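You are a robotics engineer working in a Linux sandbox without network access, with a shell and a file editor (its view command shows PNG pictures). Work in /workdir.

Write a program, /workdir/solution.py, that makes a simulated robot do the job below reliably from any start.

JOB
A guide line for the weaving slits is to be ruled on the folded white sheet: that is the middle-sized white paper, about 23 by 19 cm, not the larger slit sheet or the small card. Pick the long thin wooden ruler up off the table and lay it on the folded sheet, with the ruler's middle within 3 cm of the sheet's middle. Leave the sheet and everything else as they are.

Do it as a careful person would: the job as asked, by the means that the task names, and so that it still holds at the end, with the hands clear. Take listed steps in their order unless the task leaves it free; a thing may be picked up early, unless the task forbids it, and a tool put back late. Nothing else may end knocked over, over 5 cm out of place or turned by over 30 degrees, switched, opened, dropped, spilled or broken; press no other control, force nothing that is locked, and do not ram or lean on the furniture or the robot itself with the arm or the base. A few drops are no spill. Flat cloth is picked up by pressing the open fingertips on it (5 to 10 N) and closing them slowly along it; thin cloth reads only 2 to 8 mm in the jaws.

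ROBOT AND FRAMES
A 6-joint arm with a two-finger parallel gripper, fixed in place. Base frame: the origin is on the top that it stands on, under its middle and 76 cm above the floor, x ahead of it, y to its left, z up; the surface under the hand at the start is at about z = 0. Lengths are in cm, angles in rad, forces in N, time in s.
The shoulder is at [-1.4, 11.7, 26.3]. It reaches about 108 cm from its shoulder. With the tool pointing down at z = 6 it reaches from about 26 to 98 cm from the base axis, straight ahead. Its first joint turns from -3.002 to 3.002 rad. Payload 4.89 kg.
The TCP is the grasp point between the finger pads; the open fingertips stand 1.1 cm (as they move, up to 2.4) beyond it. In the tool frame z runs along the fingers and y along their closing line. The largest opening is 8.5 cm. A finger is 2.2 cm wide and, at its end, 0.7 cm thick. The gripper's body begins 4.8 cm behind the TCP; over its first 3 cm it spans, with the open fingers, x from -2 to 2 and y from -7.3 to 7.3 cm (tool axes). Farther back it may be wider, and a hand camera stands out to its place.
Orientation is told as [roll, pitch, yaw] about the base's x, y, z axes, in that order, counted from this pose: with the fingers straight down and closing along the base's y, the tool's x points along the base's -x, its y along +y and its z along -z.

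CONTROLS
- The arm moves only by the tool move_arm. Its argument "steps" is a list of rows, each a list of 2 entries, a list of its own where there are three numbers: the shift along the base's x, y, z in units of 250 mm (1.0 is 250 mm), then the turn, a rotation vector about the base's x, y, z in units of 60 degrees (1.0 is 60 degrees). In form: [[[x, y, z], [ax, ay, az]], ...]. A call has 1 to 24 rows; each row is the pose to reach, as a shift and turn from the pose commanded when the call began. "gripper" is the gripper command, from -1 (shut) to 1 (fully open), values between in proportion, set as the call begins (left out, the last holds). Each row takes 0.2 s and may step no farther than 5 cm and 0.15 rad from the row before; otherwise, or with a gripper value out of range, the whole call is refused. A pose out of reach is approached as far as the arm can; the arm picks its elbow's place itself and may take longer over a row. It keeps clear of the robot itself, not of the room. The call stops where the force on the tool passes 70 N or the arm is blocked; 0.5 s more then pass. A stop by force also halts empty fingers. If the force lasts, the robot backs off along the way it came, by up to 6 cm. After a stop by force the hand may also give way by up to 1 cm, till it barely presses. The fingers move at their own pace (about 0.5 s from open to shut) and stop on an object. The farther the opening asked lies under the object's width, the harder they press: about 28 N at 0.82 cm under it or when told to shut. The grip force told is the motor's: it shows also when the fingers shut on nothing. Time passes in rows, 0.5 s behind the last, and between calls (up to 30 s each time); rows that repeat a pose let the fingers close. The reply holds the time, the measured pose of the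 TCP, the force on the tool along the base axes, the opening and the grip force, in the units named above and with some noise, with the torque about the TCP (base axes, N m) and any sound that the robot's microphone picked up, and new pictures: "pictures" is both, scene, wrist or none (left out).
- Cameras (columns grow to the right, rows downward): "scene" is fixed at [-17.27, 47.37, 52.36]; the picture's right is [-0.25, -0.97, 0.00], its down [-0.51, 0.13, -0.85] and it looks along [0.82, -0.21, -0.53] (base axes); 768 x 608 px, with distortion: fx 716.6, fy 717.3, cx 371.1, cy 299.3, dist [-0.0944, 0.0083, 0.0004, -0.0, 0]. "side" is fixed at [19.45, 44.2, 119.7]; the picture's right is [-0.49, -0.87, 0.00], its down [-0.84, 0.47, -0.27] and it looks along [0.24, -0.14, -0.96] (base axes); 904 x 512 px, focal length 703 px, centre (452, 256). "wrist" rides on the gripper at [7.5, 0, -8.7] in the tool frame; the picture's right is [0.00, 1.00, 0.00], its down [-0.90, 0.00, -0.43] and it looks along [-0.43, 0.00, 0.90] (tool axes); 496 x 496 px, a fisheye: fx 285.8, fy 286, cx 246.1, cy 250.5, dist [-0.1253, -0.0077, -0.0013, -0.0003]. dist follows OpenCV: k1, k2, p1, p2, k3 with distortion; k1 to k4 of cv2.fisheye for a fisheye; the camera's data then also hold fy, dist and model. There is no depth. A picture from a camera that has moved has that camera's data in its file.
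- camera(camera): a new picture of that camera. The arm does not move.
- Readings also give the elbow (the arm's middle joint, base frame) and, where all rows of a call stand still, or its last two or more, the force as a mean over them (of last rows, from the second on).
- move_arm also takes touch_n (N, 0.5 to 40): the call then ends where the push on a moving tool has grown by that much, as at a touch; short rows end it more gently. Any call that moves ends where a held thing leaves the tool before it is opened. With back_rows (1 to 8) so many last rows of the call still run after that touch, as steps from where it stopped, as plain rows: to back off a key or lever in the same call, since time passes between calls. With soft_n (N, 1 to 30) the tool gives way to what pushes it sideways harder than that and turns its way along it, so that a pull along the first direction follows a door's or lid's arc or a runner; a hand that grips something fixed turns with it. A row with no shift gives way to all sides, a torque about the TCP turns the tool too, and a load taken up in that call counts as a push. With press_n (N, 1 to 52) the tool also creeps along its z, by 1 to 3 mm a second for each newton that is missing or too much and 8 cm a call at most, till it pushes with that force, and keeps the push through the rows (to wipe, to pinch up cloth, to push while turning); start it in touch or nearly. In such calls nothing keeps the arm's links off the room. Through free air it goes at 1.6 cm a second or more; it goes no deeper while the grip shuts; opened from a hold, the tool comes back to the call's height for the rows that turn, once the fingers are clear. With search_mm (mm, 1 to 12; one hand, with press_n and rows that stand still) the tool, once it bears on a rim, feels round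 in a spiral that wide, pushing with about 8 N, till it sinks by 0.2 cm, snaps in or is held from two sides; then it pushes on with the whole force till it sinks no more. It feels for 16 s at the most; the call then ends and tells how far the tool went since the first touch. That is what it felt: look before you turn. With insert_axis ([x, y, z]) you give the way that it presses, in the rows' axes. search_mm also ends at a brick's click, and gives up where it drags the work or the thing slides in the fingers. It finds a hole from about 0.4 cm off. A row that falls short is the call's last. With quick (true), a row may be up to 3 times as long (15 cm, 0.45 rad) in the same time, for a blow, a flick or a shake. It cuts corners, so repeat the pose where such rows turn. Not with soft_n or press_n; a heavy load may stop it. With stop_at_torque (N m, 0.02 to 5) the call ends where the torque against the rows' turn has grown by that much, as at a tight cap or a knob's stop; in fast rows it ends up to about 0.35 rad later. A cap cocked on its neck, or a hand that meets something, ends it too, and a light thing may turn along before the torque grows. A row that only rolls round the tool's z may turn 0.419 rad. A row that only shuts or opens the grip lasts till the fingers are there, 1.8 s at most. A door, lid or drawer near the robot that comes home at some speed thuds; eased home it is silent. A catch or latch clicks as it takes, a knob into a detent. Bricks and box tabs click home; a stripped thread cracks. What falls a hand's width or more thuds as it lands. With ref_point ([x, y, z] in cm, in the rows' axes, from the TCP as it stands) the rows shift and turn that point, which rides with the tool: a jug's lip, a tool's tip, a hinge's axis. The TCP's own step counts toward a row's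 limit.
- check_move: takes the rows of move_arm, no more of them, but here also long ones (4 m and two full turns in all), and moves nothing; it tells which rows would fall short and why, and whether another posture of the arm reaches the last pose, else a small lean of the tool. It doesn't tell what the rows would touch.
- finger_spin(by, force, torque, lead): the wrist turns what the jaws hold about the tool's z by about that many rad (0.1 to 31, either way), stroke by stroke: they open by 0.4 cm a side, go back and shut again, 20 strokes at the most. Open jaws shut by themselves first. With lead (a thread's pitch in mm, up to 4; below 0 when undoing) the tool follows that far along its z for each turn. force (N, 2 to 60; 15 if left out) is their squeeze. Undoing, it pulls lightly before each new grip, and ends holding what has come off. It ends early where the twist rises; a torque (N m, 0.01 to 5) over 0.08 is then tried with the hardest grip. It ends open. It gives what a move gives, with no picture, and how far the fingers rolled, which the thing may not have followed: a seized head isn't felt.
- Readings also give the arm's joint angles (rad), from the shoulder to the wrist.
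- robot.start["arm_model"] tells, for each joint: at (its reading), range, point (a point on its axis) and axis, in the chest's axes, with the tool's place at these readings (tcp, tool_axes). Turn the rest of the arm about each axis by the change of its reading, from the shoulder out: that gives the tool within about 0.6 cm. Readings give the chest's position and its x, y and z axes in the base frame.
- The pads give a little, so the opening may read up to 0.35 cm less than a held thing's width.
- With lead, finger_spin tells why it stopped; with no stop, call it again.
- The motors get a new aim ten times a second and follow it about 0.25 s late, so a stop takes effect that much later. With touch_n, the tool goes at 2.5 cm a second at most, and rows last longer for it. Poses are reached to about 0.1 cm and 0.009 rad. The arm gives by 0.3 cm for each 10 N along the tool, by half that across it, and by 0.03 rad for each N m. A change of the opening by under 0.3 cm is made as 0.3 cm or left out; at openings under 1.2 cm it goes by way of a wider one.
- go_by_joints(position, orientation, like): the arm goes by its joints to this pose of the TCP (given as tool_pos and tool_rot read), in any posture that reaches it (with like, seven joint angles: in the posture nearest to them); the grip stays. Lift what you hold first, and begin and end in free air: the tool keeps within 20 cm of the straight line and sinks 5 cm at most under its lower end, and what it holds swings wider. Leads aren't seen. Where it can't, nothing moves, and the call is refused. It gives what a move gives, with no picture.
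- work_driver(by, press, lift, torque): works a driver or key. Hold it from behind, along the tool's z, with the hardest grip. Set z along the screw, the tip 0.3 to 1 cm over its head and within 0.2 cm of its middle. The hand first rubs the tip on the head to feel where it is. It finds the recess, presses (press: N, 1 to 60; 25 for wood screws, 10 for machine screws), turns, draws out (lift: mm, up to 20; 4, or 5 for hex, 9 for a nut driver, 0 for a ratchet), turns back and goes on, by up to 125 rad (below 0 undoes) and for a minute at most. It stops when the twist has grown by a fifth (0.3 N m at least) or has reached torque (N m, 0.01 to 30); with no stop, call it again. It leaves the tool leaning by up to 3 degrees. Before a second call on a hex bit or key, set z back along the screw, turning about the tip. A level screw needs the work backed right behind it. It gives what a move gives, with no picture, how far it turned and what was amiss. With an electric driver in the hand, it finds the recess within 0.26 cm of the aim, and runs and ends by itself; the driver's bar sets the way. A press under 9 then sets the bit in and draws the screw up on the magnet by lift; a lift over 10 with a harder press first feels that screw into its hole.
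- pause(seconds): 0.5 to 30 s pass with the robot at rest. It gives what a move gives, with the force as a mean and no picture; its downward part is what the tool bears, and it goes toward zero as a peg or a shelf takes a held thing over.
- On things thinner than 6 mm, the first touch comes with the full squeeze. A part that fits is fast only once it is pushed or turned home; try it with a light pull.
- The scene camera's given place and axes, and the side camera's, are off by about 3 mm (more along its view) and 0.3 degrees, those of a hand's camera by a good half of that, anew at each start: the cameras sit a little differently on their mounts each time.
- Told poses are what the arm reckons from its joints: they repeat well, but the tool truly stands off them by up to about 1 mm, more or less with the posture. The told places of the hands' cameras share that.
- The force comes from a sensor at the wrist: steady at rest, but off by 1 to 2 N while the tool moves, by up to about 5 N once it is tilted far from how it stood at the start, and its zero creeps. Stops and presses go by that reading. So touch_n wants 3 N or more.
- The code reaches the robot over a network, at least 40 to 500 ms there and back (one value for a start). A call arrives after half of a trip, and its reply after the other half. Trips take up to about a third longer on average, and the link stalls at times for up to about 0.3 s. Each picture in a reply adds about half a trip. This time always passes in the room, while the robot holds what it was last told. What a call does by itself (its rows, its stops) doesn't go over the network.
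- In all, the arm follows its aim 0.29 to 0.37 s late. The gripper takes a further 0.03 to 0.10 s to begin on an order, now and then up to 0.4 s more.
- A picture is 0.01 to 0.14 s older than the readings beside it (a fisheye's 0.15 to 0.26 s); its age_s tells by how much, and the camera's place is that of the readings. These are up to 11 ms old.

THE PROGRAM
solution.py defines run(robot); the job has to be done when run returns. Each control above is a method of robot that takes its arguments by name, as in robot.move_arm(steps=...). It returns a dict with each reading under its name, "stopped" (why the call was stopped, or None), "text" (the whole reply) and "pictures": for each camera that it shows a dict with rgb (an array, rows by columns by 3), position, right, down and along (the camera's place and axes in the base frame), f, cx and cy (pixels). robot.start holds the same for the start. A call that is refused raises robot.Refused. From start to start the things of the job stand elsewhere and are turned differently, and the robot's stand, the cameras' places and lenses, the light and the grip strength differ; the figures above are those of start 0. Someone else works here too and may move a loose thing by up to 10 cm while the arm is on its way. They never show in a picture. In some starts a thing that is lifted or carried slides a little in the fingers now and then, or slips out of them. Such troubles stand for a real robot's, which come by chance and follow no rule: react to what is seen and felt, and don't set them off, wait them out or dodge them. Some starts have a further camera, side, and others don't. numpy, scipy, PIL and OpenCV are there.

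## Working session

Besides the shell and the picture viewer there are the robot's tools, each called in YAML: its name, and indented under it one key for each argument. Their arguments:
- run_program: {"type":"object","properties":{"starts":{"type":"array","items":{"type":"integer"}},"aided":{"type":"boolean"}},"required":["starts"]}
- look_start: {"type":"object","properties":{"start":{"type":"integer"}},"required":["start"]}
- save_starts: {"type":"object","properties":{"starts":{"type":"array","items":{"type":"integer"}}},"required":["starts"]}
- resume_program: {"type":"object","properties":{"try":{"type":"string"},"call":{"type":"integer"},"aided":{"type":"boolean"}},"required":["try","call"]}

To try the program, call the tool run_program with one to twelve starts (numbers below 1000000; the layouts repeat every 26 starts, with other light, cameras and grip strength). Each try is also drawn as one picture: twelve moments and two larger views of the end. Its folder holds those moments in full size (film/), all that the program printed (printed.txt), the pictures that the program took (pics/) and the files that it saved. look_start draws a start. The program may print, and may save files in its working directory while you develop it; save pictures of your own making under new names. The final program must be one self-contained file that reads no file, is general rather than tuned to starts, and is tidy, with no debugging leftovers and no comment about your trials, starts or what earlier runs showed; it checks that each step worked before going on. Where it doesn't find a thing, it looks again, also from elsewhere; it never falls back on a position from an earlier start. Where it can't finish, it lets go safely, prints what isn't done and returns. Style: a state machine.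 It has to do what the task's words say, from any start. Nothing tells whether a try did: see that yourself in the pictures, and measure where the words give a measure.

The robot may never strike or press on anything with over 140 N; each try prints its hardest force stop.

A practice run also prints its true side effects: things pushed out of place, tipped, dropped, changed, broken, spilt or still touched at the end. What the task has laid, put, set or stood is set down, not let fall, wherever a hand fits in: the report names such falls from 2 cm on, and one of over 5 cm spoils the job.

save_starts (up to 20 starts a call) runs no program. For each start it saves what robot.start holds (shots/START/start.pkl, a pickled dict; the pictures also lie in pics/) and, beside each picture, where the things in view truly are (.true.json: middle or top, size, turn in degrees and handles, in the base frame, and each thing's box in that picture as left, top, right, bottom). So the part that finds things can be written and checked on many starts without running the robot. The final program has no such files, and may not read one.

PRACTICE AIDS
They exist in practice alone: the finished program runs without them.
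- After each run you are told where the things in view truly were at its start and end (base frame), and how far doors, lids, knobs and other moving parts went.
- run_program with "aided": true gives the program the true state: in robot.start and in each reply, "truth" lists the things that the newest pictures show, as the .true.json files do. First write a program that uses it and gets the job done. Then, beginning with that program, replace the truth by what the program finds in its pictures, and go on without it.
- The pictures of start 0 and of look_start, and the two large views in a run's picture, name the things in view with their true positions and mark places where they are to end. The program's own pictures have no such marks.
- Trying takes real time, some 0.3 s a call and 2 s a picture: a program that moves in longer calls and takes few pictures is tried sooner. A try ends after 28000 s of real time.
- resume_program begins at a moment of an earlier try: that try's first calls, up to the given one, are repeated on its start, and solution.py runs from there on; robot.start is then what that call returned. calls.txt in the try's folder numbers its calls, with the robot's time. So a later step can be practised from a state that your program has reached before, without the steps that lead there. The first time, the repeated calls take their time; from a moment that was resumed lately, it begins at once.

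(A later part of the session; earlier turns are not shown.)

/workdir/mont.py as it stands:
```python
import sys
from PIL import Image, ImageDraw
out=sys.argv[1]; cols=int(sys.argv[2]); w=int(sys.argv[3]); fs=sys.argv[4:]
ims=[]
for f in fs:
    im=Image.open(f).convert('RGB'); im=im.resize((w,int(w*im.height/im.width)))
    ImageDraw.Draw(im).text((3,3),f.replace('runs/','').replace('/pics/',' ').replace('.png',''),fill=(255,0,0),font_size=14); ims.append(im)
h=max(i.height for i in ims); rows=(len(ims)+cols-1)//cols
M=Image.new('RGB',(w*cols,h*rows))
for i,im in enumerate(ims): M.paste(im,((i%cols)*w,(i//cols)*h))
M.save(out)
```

View /workdir/pics/a.png

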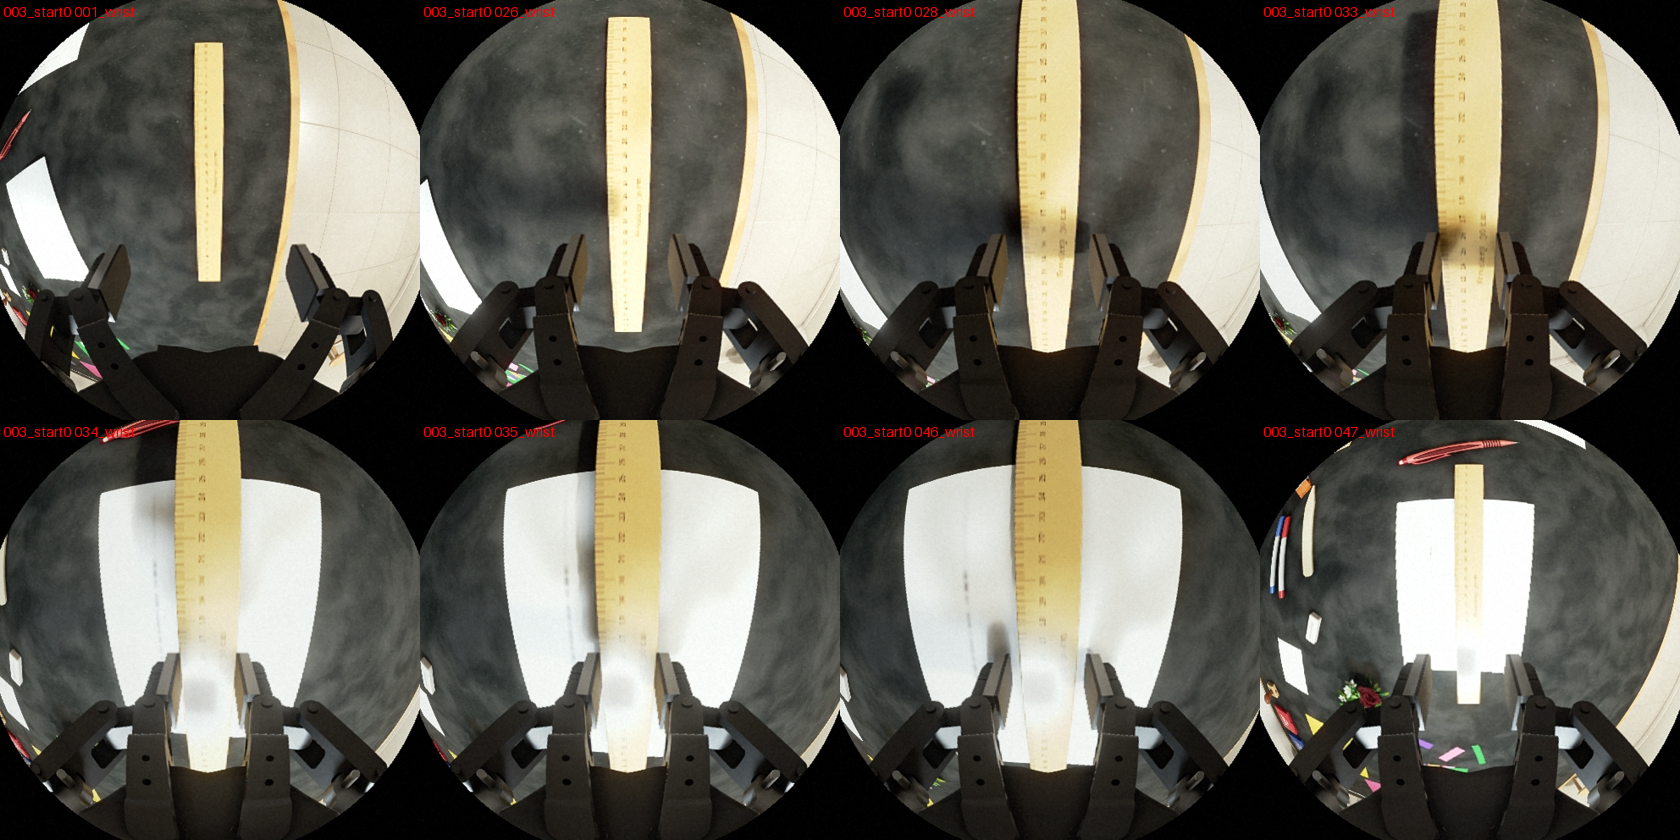

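```bash
cd /workdir; python3 - <<'E'
import pickle,os,numpy as np
from scipy.spatial.transform import Rotation as Rot
np.set_printoptions(precision=2,suppress=True,linewidth=200)
for s in sorted(int(x) for x in os.listdir('shots')):
    d=pickle.load(open(f'shots/{s}/start.pkl','rb'))
    R=Rot.from_euler('xyz',d['tool_rot']).as_matrix()@np.diag([-1,1,-1])
    w=d['pictures']['wrist']; sc=d['pictures']['scene']; sd=d['pictures']['side']
    print(s,R.T@(w['position']-d['tool_pos']),R.T@w['along'],w['f'],w.get('model'),w['rgb'].shape[:2],'|',sc['f'],sc.get('model'),sc['rgb'].shape[:2],'|',sd['f'],sd.get('model'),d['arm_model']['point'][0],np.array(d['joint angles'])[[0,6]])
E
python3 mont.py pics/a.png 7 260 $(for s in $(ls shots|sort -n); do echo shots/$s/pics/000_wrist.png; done)
```

```text
0 [ 7.47 -0.02 -8.79] [-0.43  0.    0.9 ] 285.8 fisheye (496, 496) | 716.6 radial (608, 768) | 703.4 None [6.0, 0.0, 0.0] [0.56 0.56]
1 [ 7.4  -0.08 -8.78] [-0.43  0.    0.9 ] 285.8 fisheye (496, 496) | 665.1 radial (608, 768) | 568.2 None [6.0, 0.0, 0.0] [1.59 1.59]
2 [ 7.51 -0.05 -8.75] [-0.43 -0.    0.9 ] 285.8 fisheye (496, 496) | 761.2 radial (608, 768) | 613.2 None [6.0, 0.0, 0.0] [0.49 0.49]
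3 [ 7.46 -0.06 -8.77] [-0.43  0.    0.9 ] 285.8 fisheye (496, 496) | 700.5 radial (608, 768) | 678.0 None [6.0, 0.0, 0.0] [-0.09 -0.09]
4 [ 7.59  0.   -8.76] [-0.43 -0.    0.9 ] 285.8 fisheye (496, 496) | 749.4 radial (608, 768) | 703.4 None [6.0, 0.0, 0.0] [0.63 0.63]
5 [ 7.59  0.05 -8.77] [-0.43  0.    0.9 ] 285.8 fisheye (496, 496) | 722.3 radial (608, 768) | 703.4 None [6.0, 0.0, 0.0] [1.88 1.88]
6 [ 7.48  0.06 -8.79] [-0.43  0.    0.9 ] 285.8 fisheye (496, 496) | 761.2 radial (608, 768) | 703.4 None [6.0, 0.0, 0.0] [1.04 1.04]
7 [ 7.58  0.09 -8.78] [-0.43 -0.    0.9 ] 285.8 fisheye (496, 496) | 719.6 radial (608, 768) | 601.3 None [6.0, 0.0, 0.0] [0.87 0.87]
8 [ 7.44  0.01 -8.77] [-0.43 -0.    0.9 ] 285.8 fisheye (496, 496) | 761.2 radial (608, 768) | 703.4 None [6.0, 0.0, 0.0] [0.62 0.62]
9 [ 7.44 -0.01 -8.75] [-0.43 -0.    0.9 ] 285.8 fisheye (496, 496) | 701.8 radial (608, 768) | 703.4 None [6.0, 0.0, 0.0] [0.64 0.64]
10 [ 7.52  0.06 -8.77] [-0.43  0.    0.9 ] 285.8 fisheye (496, 496) | 761.2 radial (608, 768) | 587.1 None [6.0, 0.0, 0.0] [1.86 1.86]
11 [ 7.44 -0.08 -8.78] [-0.43 -0.    0.9 ] 285.8 fisheye (496, 496) | 748.5 radial (608, 768) | 658.5 None [6.0, 0.0, 0.0] [-1.28 -1.28]
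13 [ 7.57 -0.02 -8.76] [-0.43 -0.    0.9 ] 285.8 fisheye (496, 496) | 691.2 radial (608, 768) | 673.4 None [6.0, 0.0, 0.0] [0.54 0.54]
14 [ 7.48 -0.09 -8.75] [-0.43 -0.    0.9 ] 285.8 fisheye (496, 496) | 724.5 radial (608, 768) | 703.4 None [6.0, 0.0, 0.0] [0.4 0.4]
15 [ 7.48  0.1  -8.78] [-0.43 -0.    0.9 ] 285.8 fisheye (496, 496) | 761.2 radial (608, 768) | 703.4 None [6.0, 0.0, 0.0] [0.57 0.57]
16 [ 7.41  0.   -8.77] [-0.43 -0.    0.9 ] 285.8 fisheye (496, 496) | 591.0 radial (608, 768) | 703.4 None [6.0, 0.0, 0.0] [0.25 0.25]
17 [ 7.42  0.07 -8.77] [-0.43 -0.    0.9 ] 285.8 fisheye (496, 496) | 761.2 radial (608, 768) | 470.0 None [6.0, 0.0, 0.0] [1.81 1.81]
18 [ 7.59  0.   -8.77] [-0.43 -0.    0.9 ] 285.8 fisheye (496, 496) | 672.8 radial (608, 768) | 703.4 None [6.0, 0.0, 0.0] [1.11 1.11]
19 [ 7.49 -0.09 -8.75] [-0.43 -0.    0.9 ] 285.8 fisheye (496, 496) | 695.4 radial (608, 768) | 477.5 None [6.0, 0.0, 0.0] [0.21 0.21]
20 [ 7.44 -0.01 -8.75] [-0.43 -0.    0.9 ] 285.8 fisheye (496, 496) | 761.2 radial (608, 768) | 584.6 None [6.0, 0.0, 0.0] [1.06 1.06]
21 [ 7.44  0.03 -8.75] [-0.43  0.    0.9 ] 285.8 fisheye (496, 496) | 761.2 radial (608, 768) | 609.2 None [6.0, 0.0, 0.0] [0.58 0.58]
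22 [ 7.57 -0.05 -8.8 ] [-0.43  0.    0.9 ] 285.8 fisheye (496, 496) | 761.2 radial (608, 768) | 703.4 None [6.0, 0.0, 0.0] [1.23 1.23]
23 [ 7.46 -0.03 -8.74] [-0.43 -0.    0.9 ] 285.8 fisheye (496, 496) | 739.2 radial (608, 768) | 701.7 None [6.0, 0.0, 0.0] [0.8 0.8]
24 [ 7.56  0.02 -8.76] [-0.43  0.    0.9 ] 285.8 fisheye (496, 496) | 655.5 radial (608, 768) | 703.4 None [6.0, 0.0, 0.0] [1.84 1.85]
25 [ 7.47  0.06 -8.74] [-0.43 -0.    0.9 ] 285.8 fisheye (496, 496) | 705.1 radial (608, 768) | 703.4 None [6.0, 0.0, 0.0] [0.26 0.26]
```

View /workdir/pics/a.png

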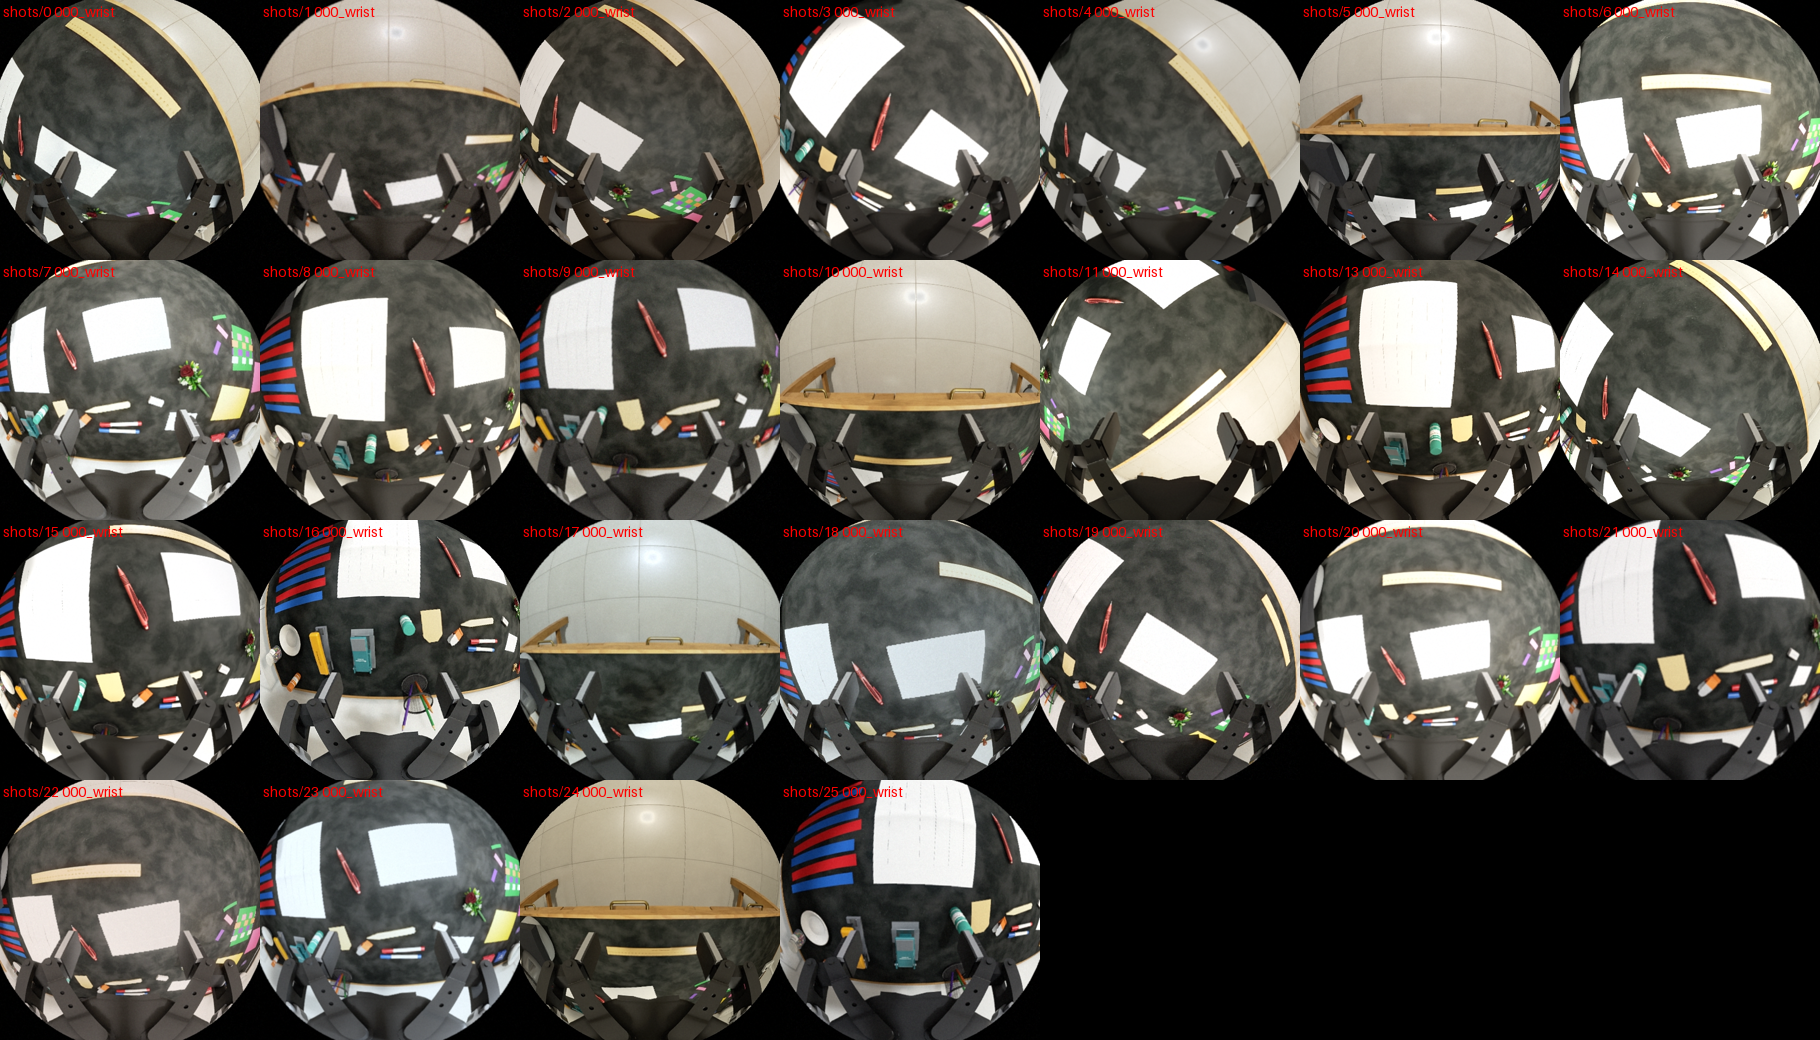

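```bash
cd /workdir; cat > common.py <<'E'
import pickle,json,glob,os,numpy as np
def load(s):
    d=pickle.load(open(f'shots/{s}/start.pkl','rb')); th={}
    for f in glob.glob(f'shots/{s}/pics/*.true.json'):
        for t in json.load(open(f))['things']: th[t['name']]=t
    return d,th
STARTS=sorted(int(x) for x in os.listdir('shots'))
def proj(p,P):
    rel=np.asarray(P,float)-p['position']; x,y,z=rel@p['right'],rel@p['down'],rel@p['along']
    k=p.get('dist')
    if p.get('model')=='fisheye':
        r=np.hypot(x,y); t=np.arctan2(r,z); s=t*(1+k[0]*t**2+k[1]*t**4+k[2]*t**6+k[3]*t**8)/r; x,y=x*s,y*s; ok=t<1.15
    else:
        x,y=x/z,y/z; ok=z>0
        if k is not None:
            r2=x*x+y*y; s=1+k[0]*r2+k[1]*r2**2; x,y=x*s,y*s
    u,v=p['cx']+p['f']*x,p['cy']+p.get('fy',p['f'])*y
    h,w=p['rgb'].shape[:2]
    return u,v,ok&(u>0)&(v>0)&(u<w-1)&(v<h-1)
E
python3 - <<'E'
from common import *
np.set_printoptions(precision=0,suppress=True,linewidth=200)
for s in STARTS:
    d,th=load(s); r=th['wooden ruler']; sh=th['folded white sheet']
    a=np.radians(r['yaw']); u=np.array([np.cos(a),np.sin(a),0]); v=np.array([-u[1],u[0],0])
    out=''
    for cam,p in d['pictures'].items():
        def med(P):
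            x,y,ok=proj(p,P)
            if ok.sum()<3: return '      -      '
            return '%3d,%3d,%3d'%tuple(np.median(p['rgb'][y[ok].round().astype(int),x[ok].round().astype(int)],0))+'  '
        P=np.array(r['centre'])+np.linspace(-14,14,30)[:,None]*u
        out+=cam[:2]+' '+med(P+0.5*v)+med(np.array(sh['centre'])+np.linspace(-6,6,30)[:,None]*u)+med(P+3*v)+'| '
    print('%2d'%s,out)
# lamp head
def ray(s,cam,px):
    d,th=load(s); p=d['pictures'][cam]
    v=p['right']*(px[0]-p['cx'])/p['f']+p['down']*(px[1]-p['cy'])/p['f']+p['along']
    a=np.radians(th['wooden ruler']['yaw']+90); R=np.array([[np.cos(a),np.sin(a),0],[-np.sin(a),np.cos(a),0],[0,0,1]])
    return R@(p['position']-th['folded white sheet']['centre'])+[26.4,58.8,0],R@v/np.linalg.norm(v)
k=768/620
rays=[ray(17,'scene',((722-620)*k,(1085-980)*k)),ray(4,'side',((715-620)*904/620,(650-351)*904/620)),ray(22,'scene',(570*k,(730-490)*k))]
A=sum(np.eye(3)-np.outer(v,v) for o,v in rays); b=sum((np.eye(3)-np.outer(v,v))@o for o,v in rays)
X=np.linalg.solve(A,b); print('lamp head (frame of start 1)',X,[np.linalg.norm(np.cross(X-o,v)) for o,v in rays])
E
```

```text
 0 sc 231,222,176  232,242,245   60, 62, 58  | wr 232,219,162  139,133,124   61, 61, 55  | si 253,237,175  254,254,254   70, 70, 63  | 
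 1 sc 245,227,181  255,255,255   80, 75, 67  | wr 232,215,176  237,235,234   83, 77, 69  | si 225,210,172  238,239,234   75, 71, 63  | 
 2 sc 244,223,163  255,255,255   66, 63, 55  | wr 210,190,136  225,221,216   69, 64, 54  | si 203,185,117  221,231,237   50, 50, 44  | 
 3 sc 233,214,144  254,255,255   61, 61, 57  | wr 255,247,217  255,255,255   92, 87, 78  | si 231,213,144  248,251,251   60, 61, 55  | 
 4 sc 255,233,206  251,233,221   75, 66, 56  | wr 223,207,158  103,101, 96   72, 70, 63  | si 251,218,143  255,244,234   70, 65, 56  | 
 5 sc 245,230,166  255,255,255   61, 61, 57  | wr 227,205,131  255,255,255   54, 52, 49  | si 231,221,169  248,254,254   57, 57, 58  | 
 6 sc 213,196,146  220,218,218   59, 57, 49  | wr 254,255,247  255,255,255  116,112, 98  | si 237,222,170  246,248,250   83, 81, 70  | 
 7 sc 255,234,159  254,254,255   67, 64, 56  | wr 255,254,228  254,254,255  102,100, 90  | si 243,223,174  253,251,248   70, 67, 57  | 
 8 sc 225,212,180  236,237,238   67, 64, 58  | wr 252,245,216  255,255,250  102, 97, 83  | si 255,245,208  255,255,254   88, 82, 72  | 
 9 sc 244,234,190  252,255,255   81, 80, 73  | wr       -      230,231,233        -      | si 253,240,176  255,255,255   81, 79, 71  | 
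10 sc 214,192,122  247,251,251   48, 50, 44  | wr 207,174,104   67, 64, 58   39, 39, 31  | si 225,189,116  254,250,249   49, 47, 42  | 
11 sc 255,233,173  255,255,255   80, 77, 65  | wr 255,254,217  255,255,255  100, 95, 80  | si 199,186,129  211,216,219   54, 55, 47  | 
13 sc 227,201,125  235,232,230   65, 62, 52  | wr       -      255,255,255    3,  3,  0  | si 232,199,117  255,254,245   61, 58, 47  | 
14 sc 244,225,146  255,255,255   65, 66, 57  | wr 255,251,200  255,255,255   87, 86, 76  | si 205,192,130  239,243,244   65, 65, 59  | 
15 sc 214,189,129  255,255,254   67, 67, 59  | wr 248,232,197  254,254,254   84, 82, 75  | si 237,217,152  254,252,254   63, 60, 55  | 
16 sc 212,200,141  230,235,232   53, 54, 48  | wr       -      254,253,251    1,  0,  0  | si 235,222,171  248,251,251   65, 66, 61  | 
17 sc 227,225,177  234,250,253   67, 70, 60  | wr  67, 70, 63  252,254,255   61, 63, 60  | si 245,228,176  246,244,231   74, 73, 59  | 
18 sc 250,236,194  252,255,253   80, 80, 73  | wr 220,228,215  213,223,227   95,100, 96  | si 243,230,181  255,255,255   68, 69, 69  | 
19 sc 255,246,213  254,255,254   87, 87, 82  | wr 255,242,195  255,255,255   91, 89, 83  | si 253,245,183  255,255,255   86, 88, 82  | 
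20 sc 227,205,138  249,246,243   51, 50, 43  | wr 255,255,246  255,255,255  118,115,104  | si 198,180,129  218,216,217   63, 60, 56  | 
21 sc 226,209,141  253,255,255   56, 59, 57  | wr       -      255,255,254        -      | si 225,210,145  243,249,253   58, 62, 61  | 
22 sc 244,223,161  255,255,255   61, 59, 55  | wr 238,216,185  235,227,222   80, 74, 67  | si 220,201,134  241,245,247   45, 47, 44  | 
23 sc 233,216,162  253,251,249   65, 62, 59  | wr 238,239,226  237,250,255   92, 95, 93  | si 209,196,141  232,244,254   48, 51, 51  | 
24 sc 205,185,117  221,221,218   44, 45, 40  | wr 194,162, 94   82, 79, 68   44, 45, 37  | si 212,190,125  224,222,219   54, 53, 47  | 
25 sc 212,207,165  223,232,239   55, 57, 55  | wr       -      151,150,148        -      | si 223,205,146  244,244,243   56, 55, 52  | 
lamp head (frame of start 1) [24. 95. 44.] [np.float64(0.2938006843481524), np.float64(0.4261648022428342), np.float64(0.6428736979475571)]
```

```bash
cd /workdir; python3 - <<'E'
from common import *
from PIL import Image, ImageDraw
ims=[]
for s in STARTS:
    d,th=load(s)
    a=np.radians(th['wooden ruler']['yaw']+90); R=np.array([[np.cos(a),np.sin(a),0],[-np.sin(a),np.cos(a),0],[0,0,1]])
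    X=R.T@(np.array([24,95,44.])-[26.4,58.8,0])+th['folded white sheet']['centre']
    for cam in ('scene','side'):
        p=d['pictures'][cam]; u,v,ok=proj(p,X)
        if ok and 40<u<p['rgb'].shape[1]-20 and 30<v<p['rgb'].shape[0]-20:
            print(s,cam,round(float(u)),round(float(v)),np.round(R@(p['position']-th['folded white sheet']['centre'])+[26.4,58.8,0]))
            x0,y0=int(u)-110,int(v)-110
            im=Image.fromarray(p['rgb']).crop((x0,y0,x0+220,y0+220)).resize((440,440))
            ImageDraw.Draw(im).text((3,3),f'{s} {cam} {x0} {y0}',fill=(255,0,0),font_size=16); ims.append(im)
M=Image.new('RGB',(440*4,440*((len(ims)+3)//4)))
for i,im in enumerate(ims): M.paste(im,(i%4*440,i//4*440))
M.save('pics/a.png')
E
```

```text
4 side 138 429 [ -6.  75. 127.]
17 scene 134 129 [-81. 120.  78.]
19 side 129 347 [-8. 85. 93.]
22 scene 704 295 [ 67. 113.  72.]
24 side 761 428 [ 24.  60. 125.]
```

View /workdir/pics/a.png

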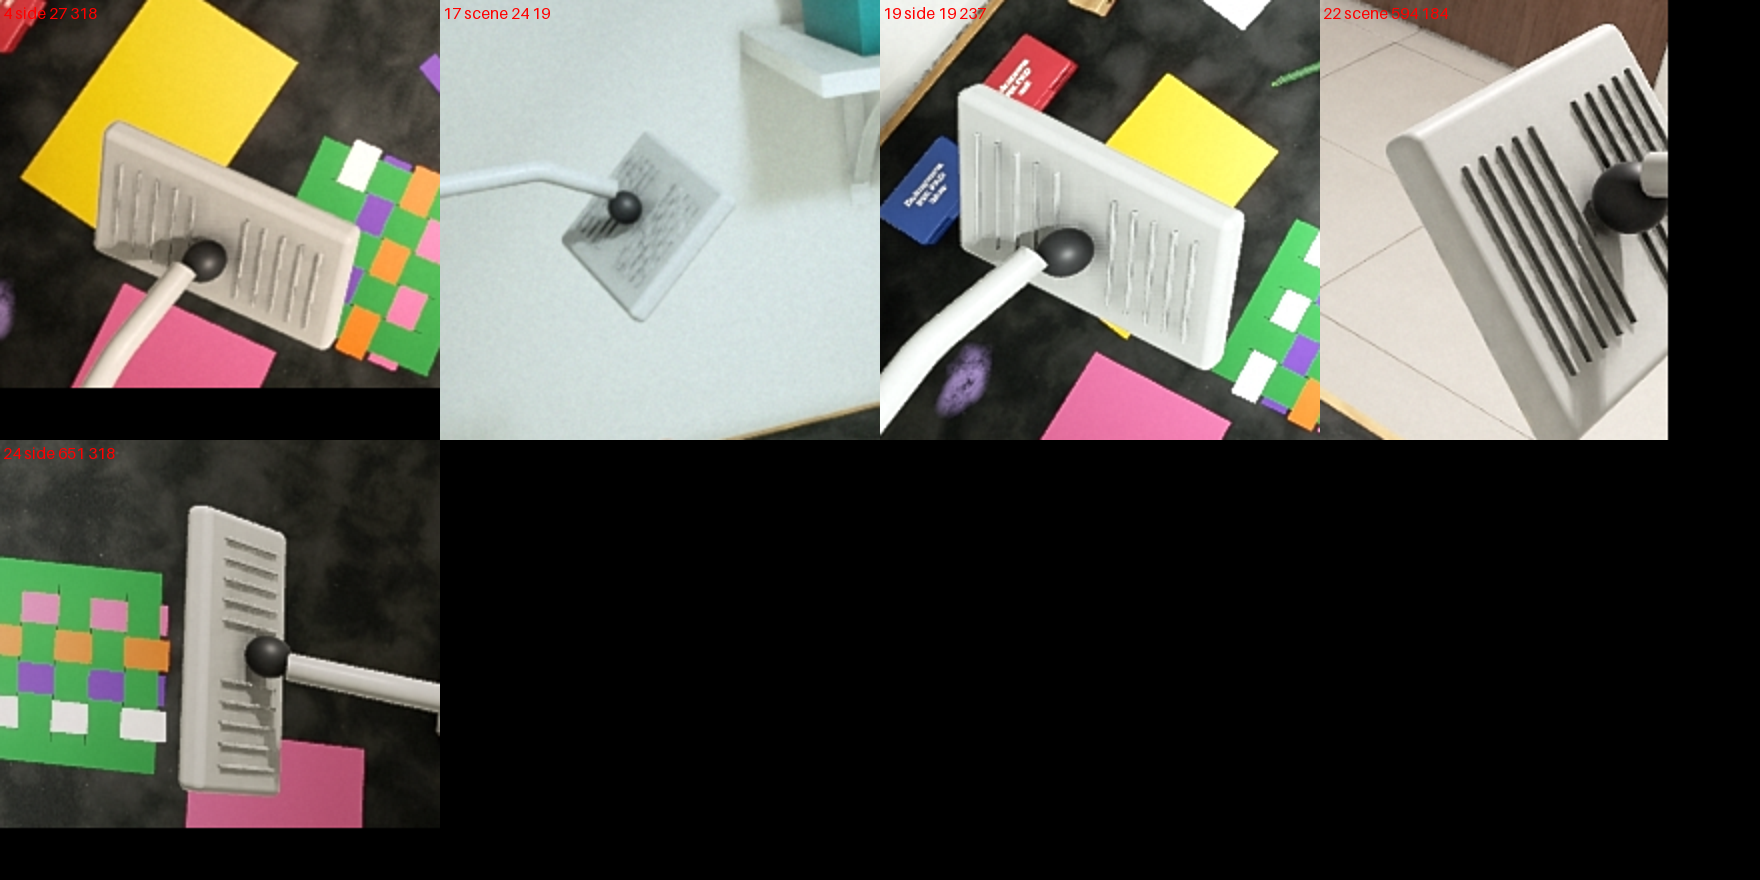

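```bash
cd /workdir; cat > lamp.py <<'E'
from common import *
from scipy.spatial.transform import Rotation as Rot
def ray(s,cam,px):
    d,th=load(s); p=d['pictures'][cam]
    v=p['right']*(px[0]-p['cx'])/p['f']+p['down']*(px[1]-p['cy'])/p['f']+p['along']
    a=np.radians(th['wooden ruler']['yaw']+90); R=np.array([[np.cos(a),np.sin(a),0],[-np.sin(a),np.cos(a),0],[0,0,1]])
    return R@(p['position']-th['folded white sheet']['centre'])+[26.4,58.8,0],R@v/np.linalg.norm(v)
C={}
for n,(p4,p19,p24) in dict(A=((112,122),(88,86),(183,348)),B=((358,230),(363,215),(192,67)),C=((97,248),(83,245),(278,353)),D=((332,348),(335,368),(285,95))).items():
    rays=[ray(4,'side',(27+p4[0]/2,318+p4[1]/2)),ray(19,'side',(19+p19[0]/2,237+p19[1]/2)),ray(24,'side',(651+p24[0]/2,318+p24[1]/2))]
    A=sum(np.eye(3)-np.outer(v,v) for o,v in rays); b=sum((np.eye(3)-np.outer(v,v))@o for o,v in rays)
    X=np.linalg.solve(A,b); C[n]=X; print(n,X.round(1),np.round([np.linalg.norm(np.cross(X-o,v)) for o,v in rays],1))
g=np.linspace(0,1,12)
P=np.array([(C['A']*(1-a)+C['B']*a)*(1-b)+(C['C']*(1-a)+C['D']*a)*b for a in g for b in g])
def clear(x,y,z):
    r=np.hypot(x-6,y); j=np.arctan2(y,x-6)-np.arcsin(13.4/r); f=np.array([np.cos(j),np.sin(j),0]); l=np.array([-f[1],f[0],0]); T=np.array([x,y,z]); up=np.array([0,0,1.])
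    W=T+24.2*up
    caps=[(T+5*up,W,4.5),(W+2*f,W-12*f,4.5),(W-10*f+3*l,W-10*f-16*l,4.5)]
    out=[]
    for a,b,rad in caps:
        t=np.clip((P-a)@(b-a)/((b-a)@(b-a)),0,1); out.append(np.linalg.norm(P-a-t[:,None]*(b-a),axis=1).min()-rad)
    return round(min(out),1)
for xy in [(4.2,87.8),(11.7,82.5),(11.1,80),(14,88),(12,92),(18,88),(4,95),(26,69)]:
    print(xy,[clear(*xy,z) for z in (2.4,7,10,14,18,24)])
E
python3 lamp.py
```

```text
A [30.7 92.1 48.5] [0.2 0.2 0.1]
B [16.1 91.  47.2] [0.2 0.1 0.1]
C [ 30.5 100.   42.2] [0.2 0.2 0.1]
D [15.9 98.9 40.7] [0.3 0.3 0.3]
(4.2, 87.8) [np.float64(15.8), np.float64(12.9), np.float64(11.2), np.float64(9.4), np.float64(8.0), np.float64(7.2)]
(11.7, 82.5) [np.float64(15.9), np.float64(12.4), np.float64(10.2), np.float64(7.3), np.float64(4.6), np.float64(3.2)]
(11.1, 80) [np.float64(17.6), np.float64(14.1), np.float64(11.9), np.float64(9.0), np.float64(6.8), np.float64(5.6)]
(14, 88) [np.float64(12.3), np.float64(8.6), np.float64(6.3), np.float64(3.3), np.float64(0.3), np.float64(-2.3)]
(12, 92) [np.float64(10.8), np.float64(6.7), np.float64(4.4), np.float64(1.7), np.float64(-0.4), np.float64(-0.4)]
(18, 88) [np.float64(12.4), np.float64(8.8), np.float64(6.5), np.float64(3.4), np.float64(0.4), np.float64(-3.0)]
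(4, 95) [np.float64(13.9), np.float64(10.6), np.float64(8.9), np.float64(7.2), np.float64(4.5), np.float64(3.0)]
(26, 69) [np.float64(25.4), np.float64(22.3), np.float64(20.6), np.float64(18.6), np.float64(17.3), np.float64(16.5)]
```

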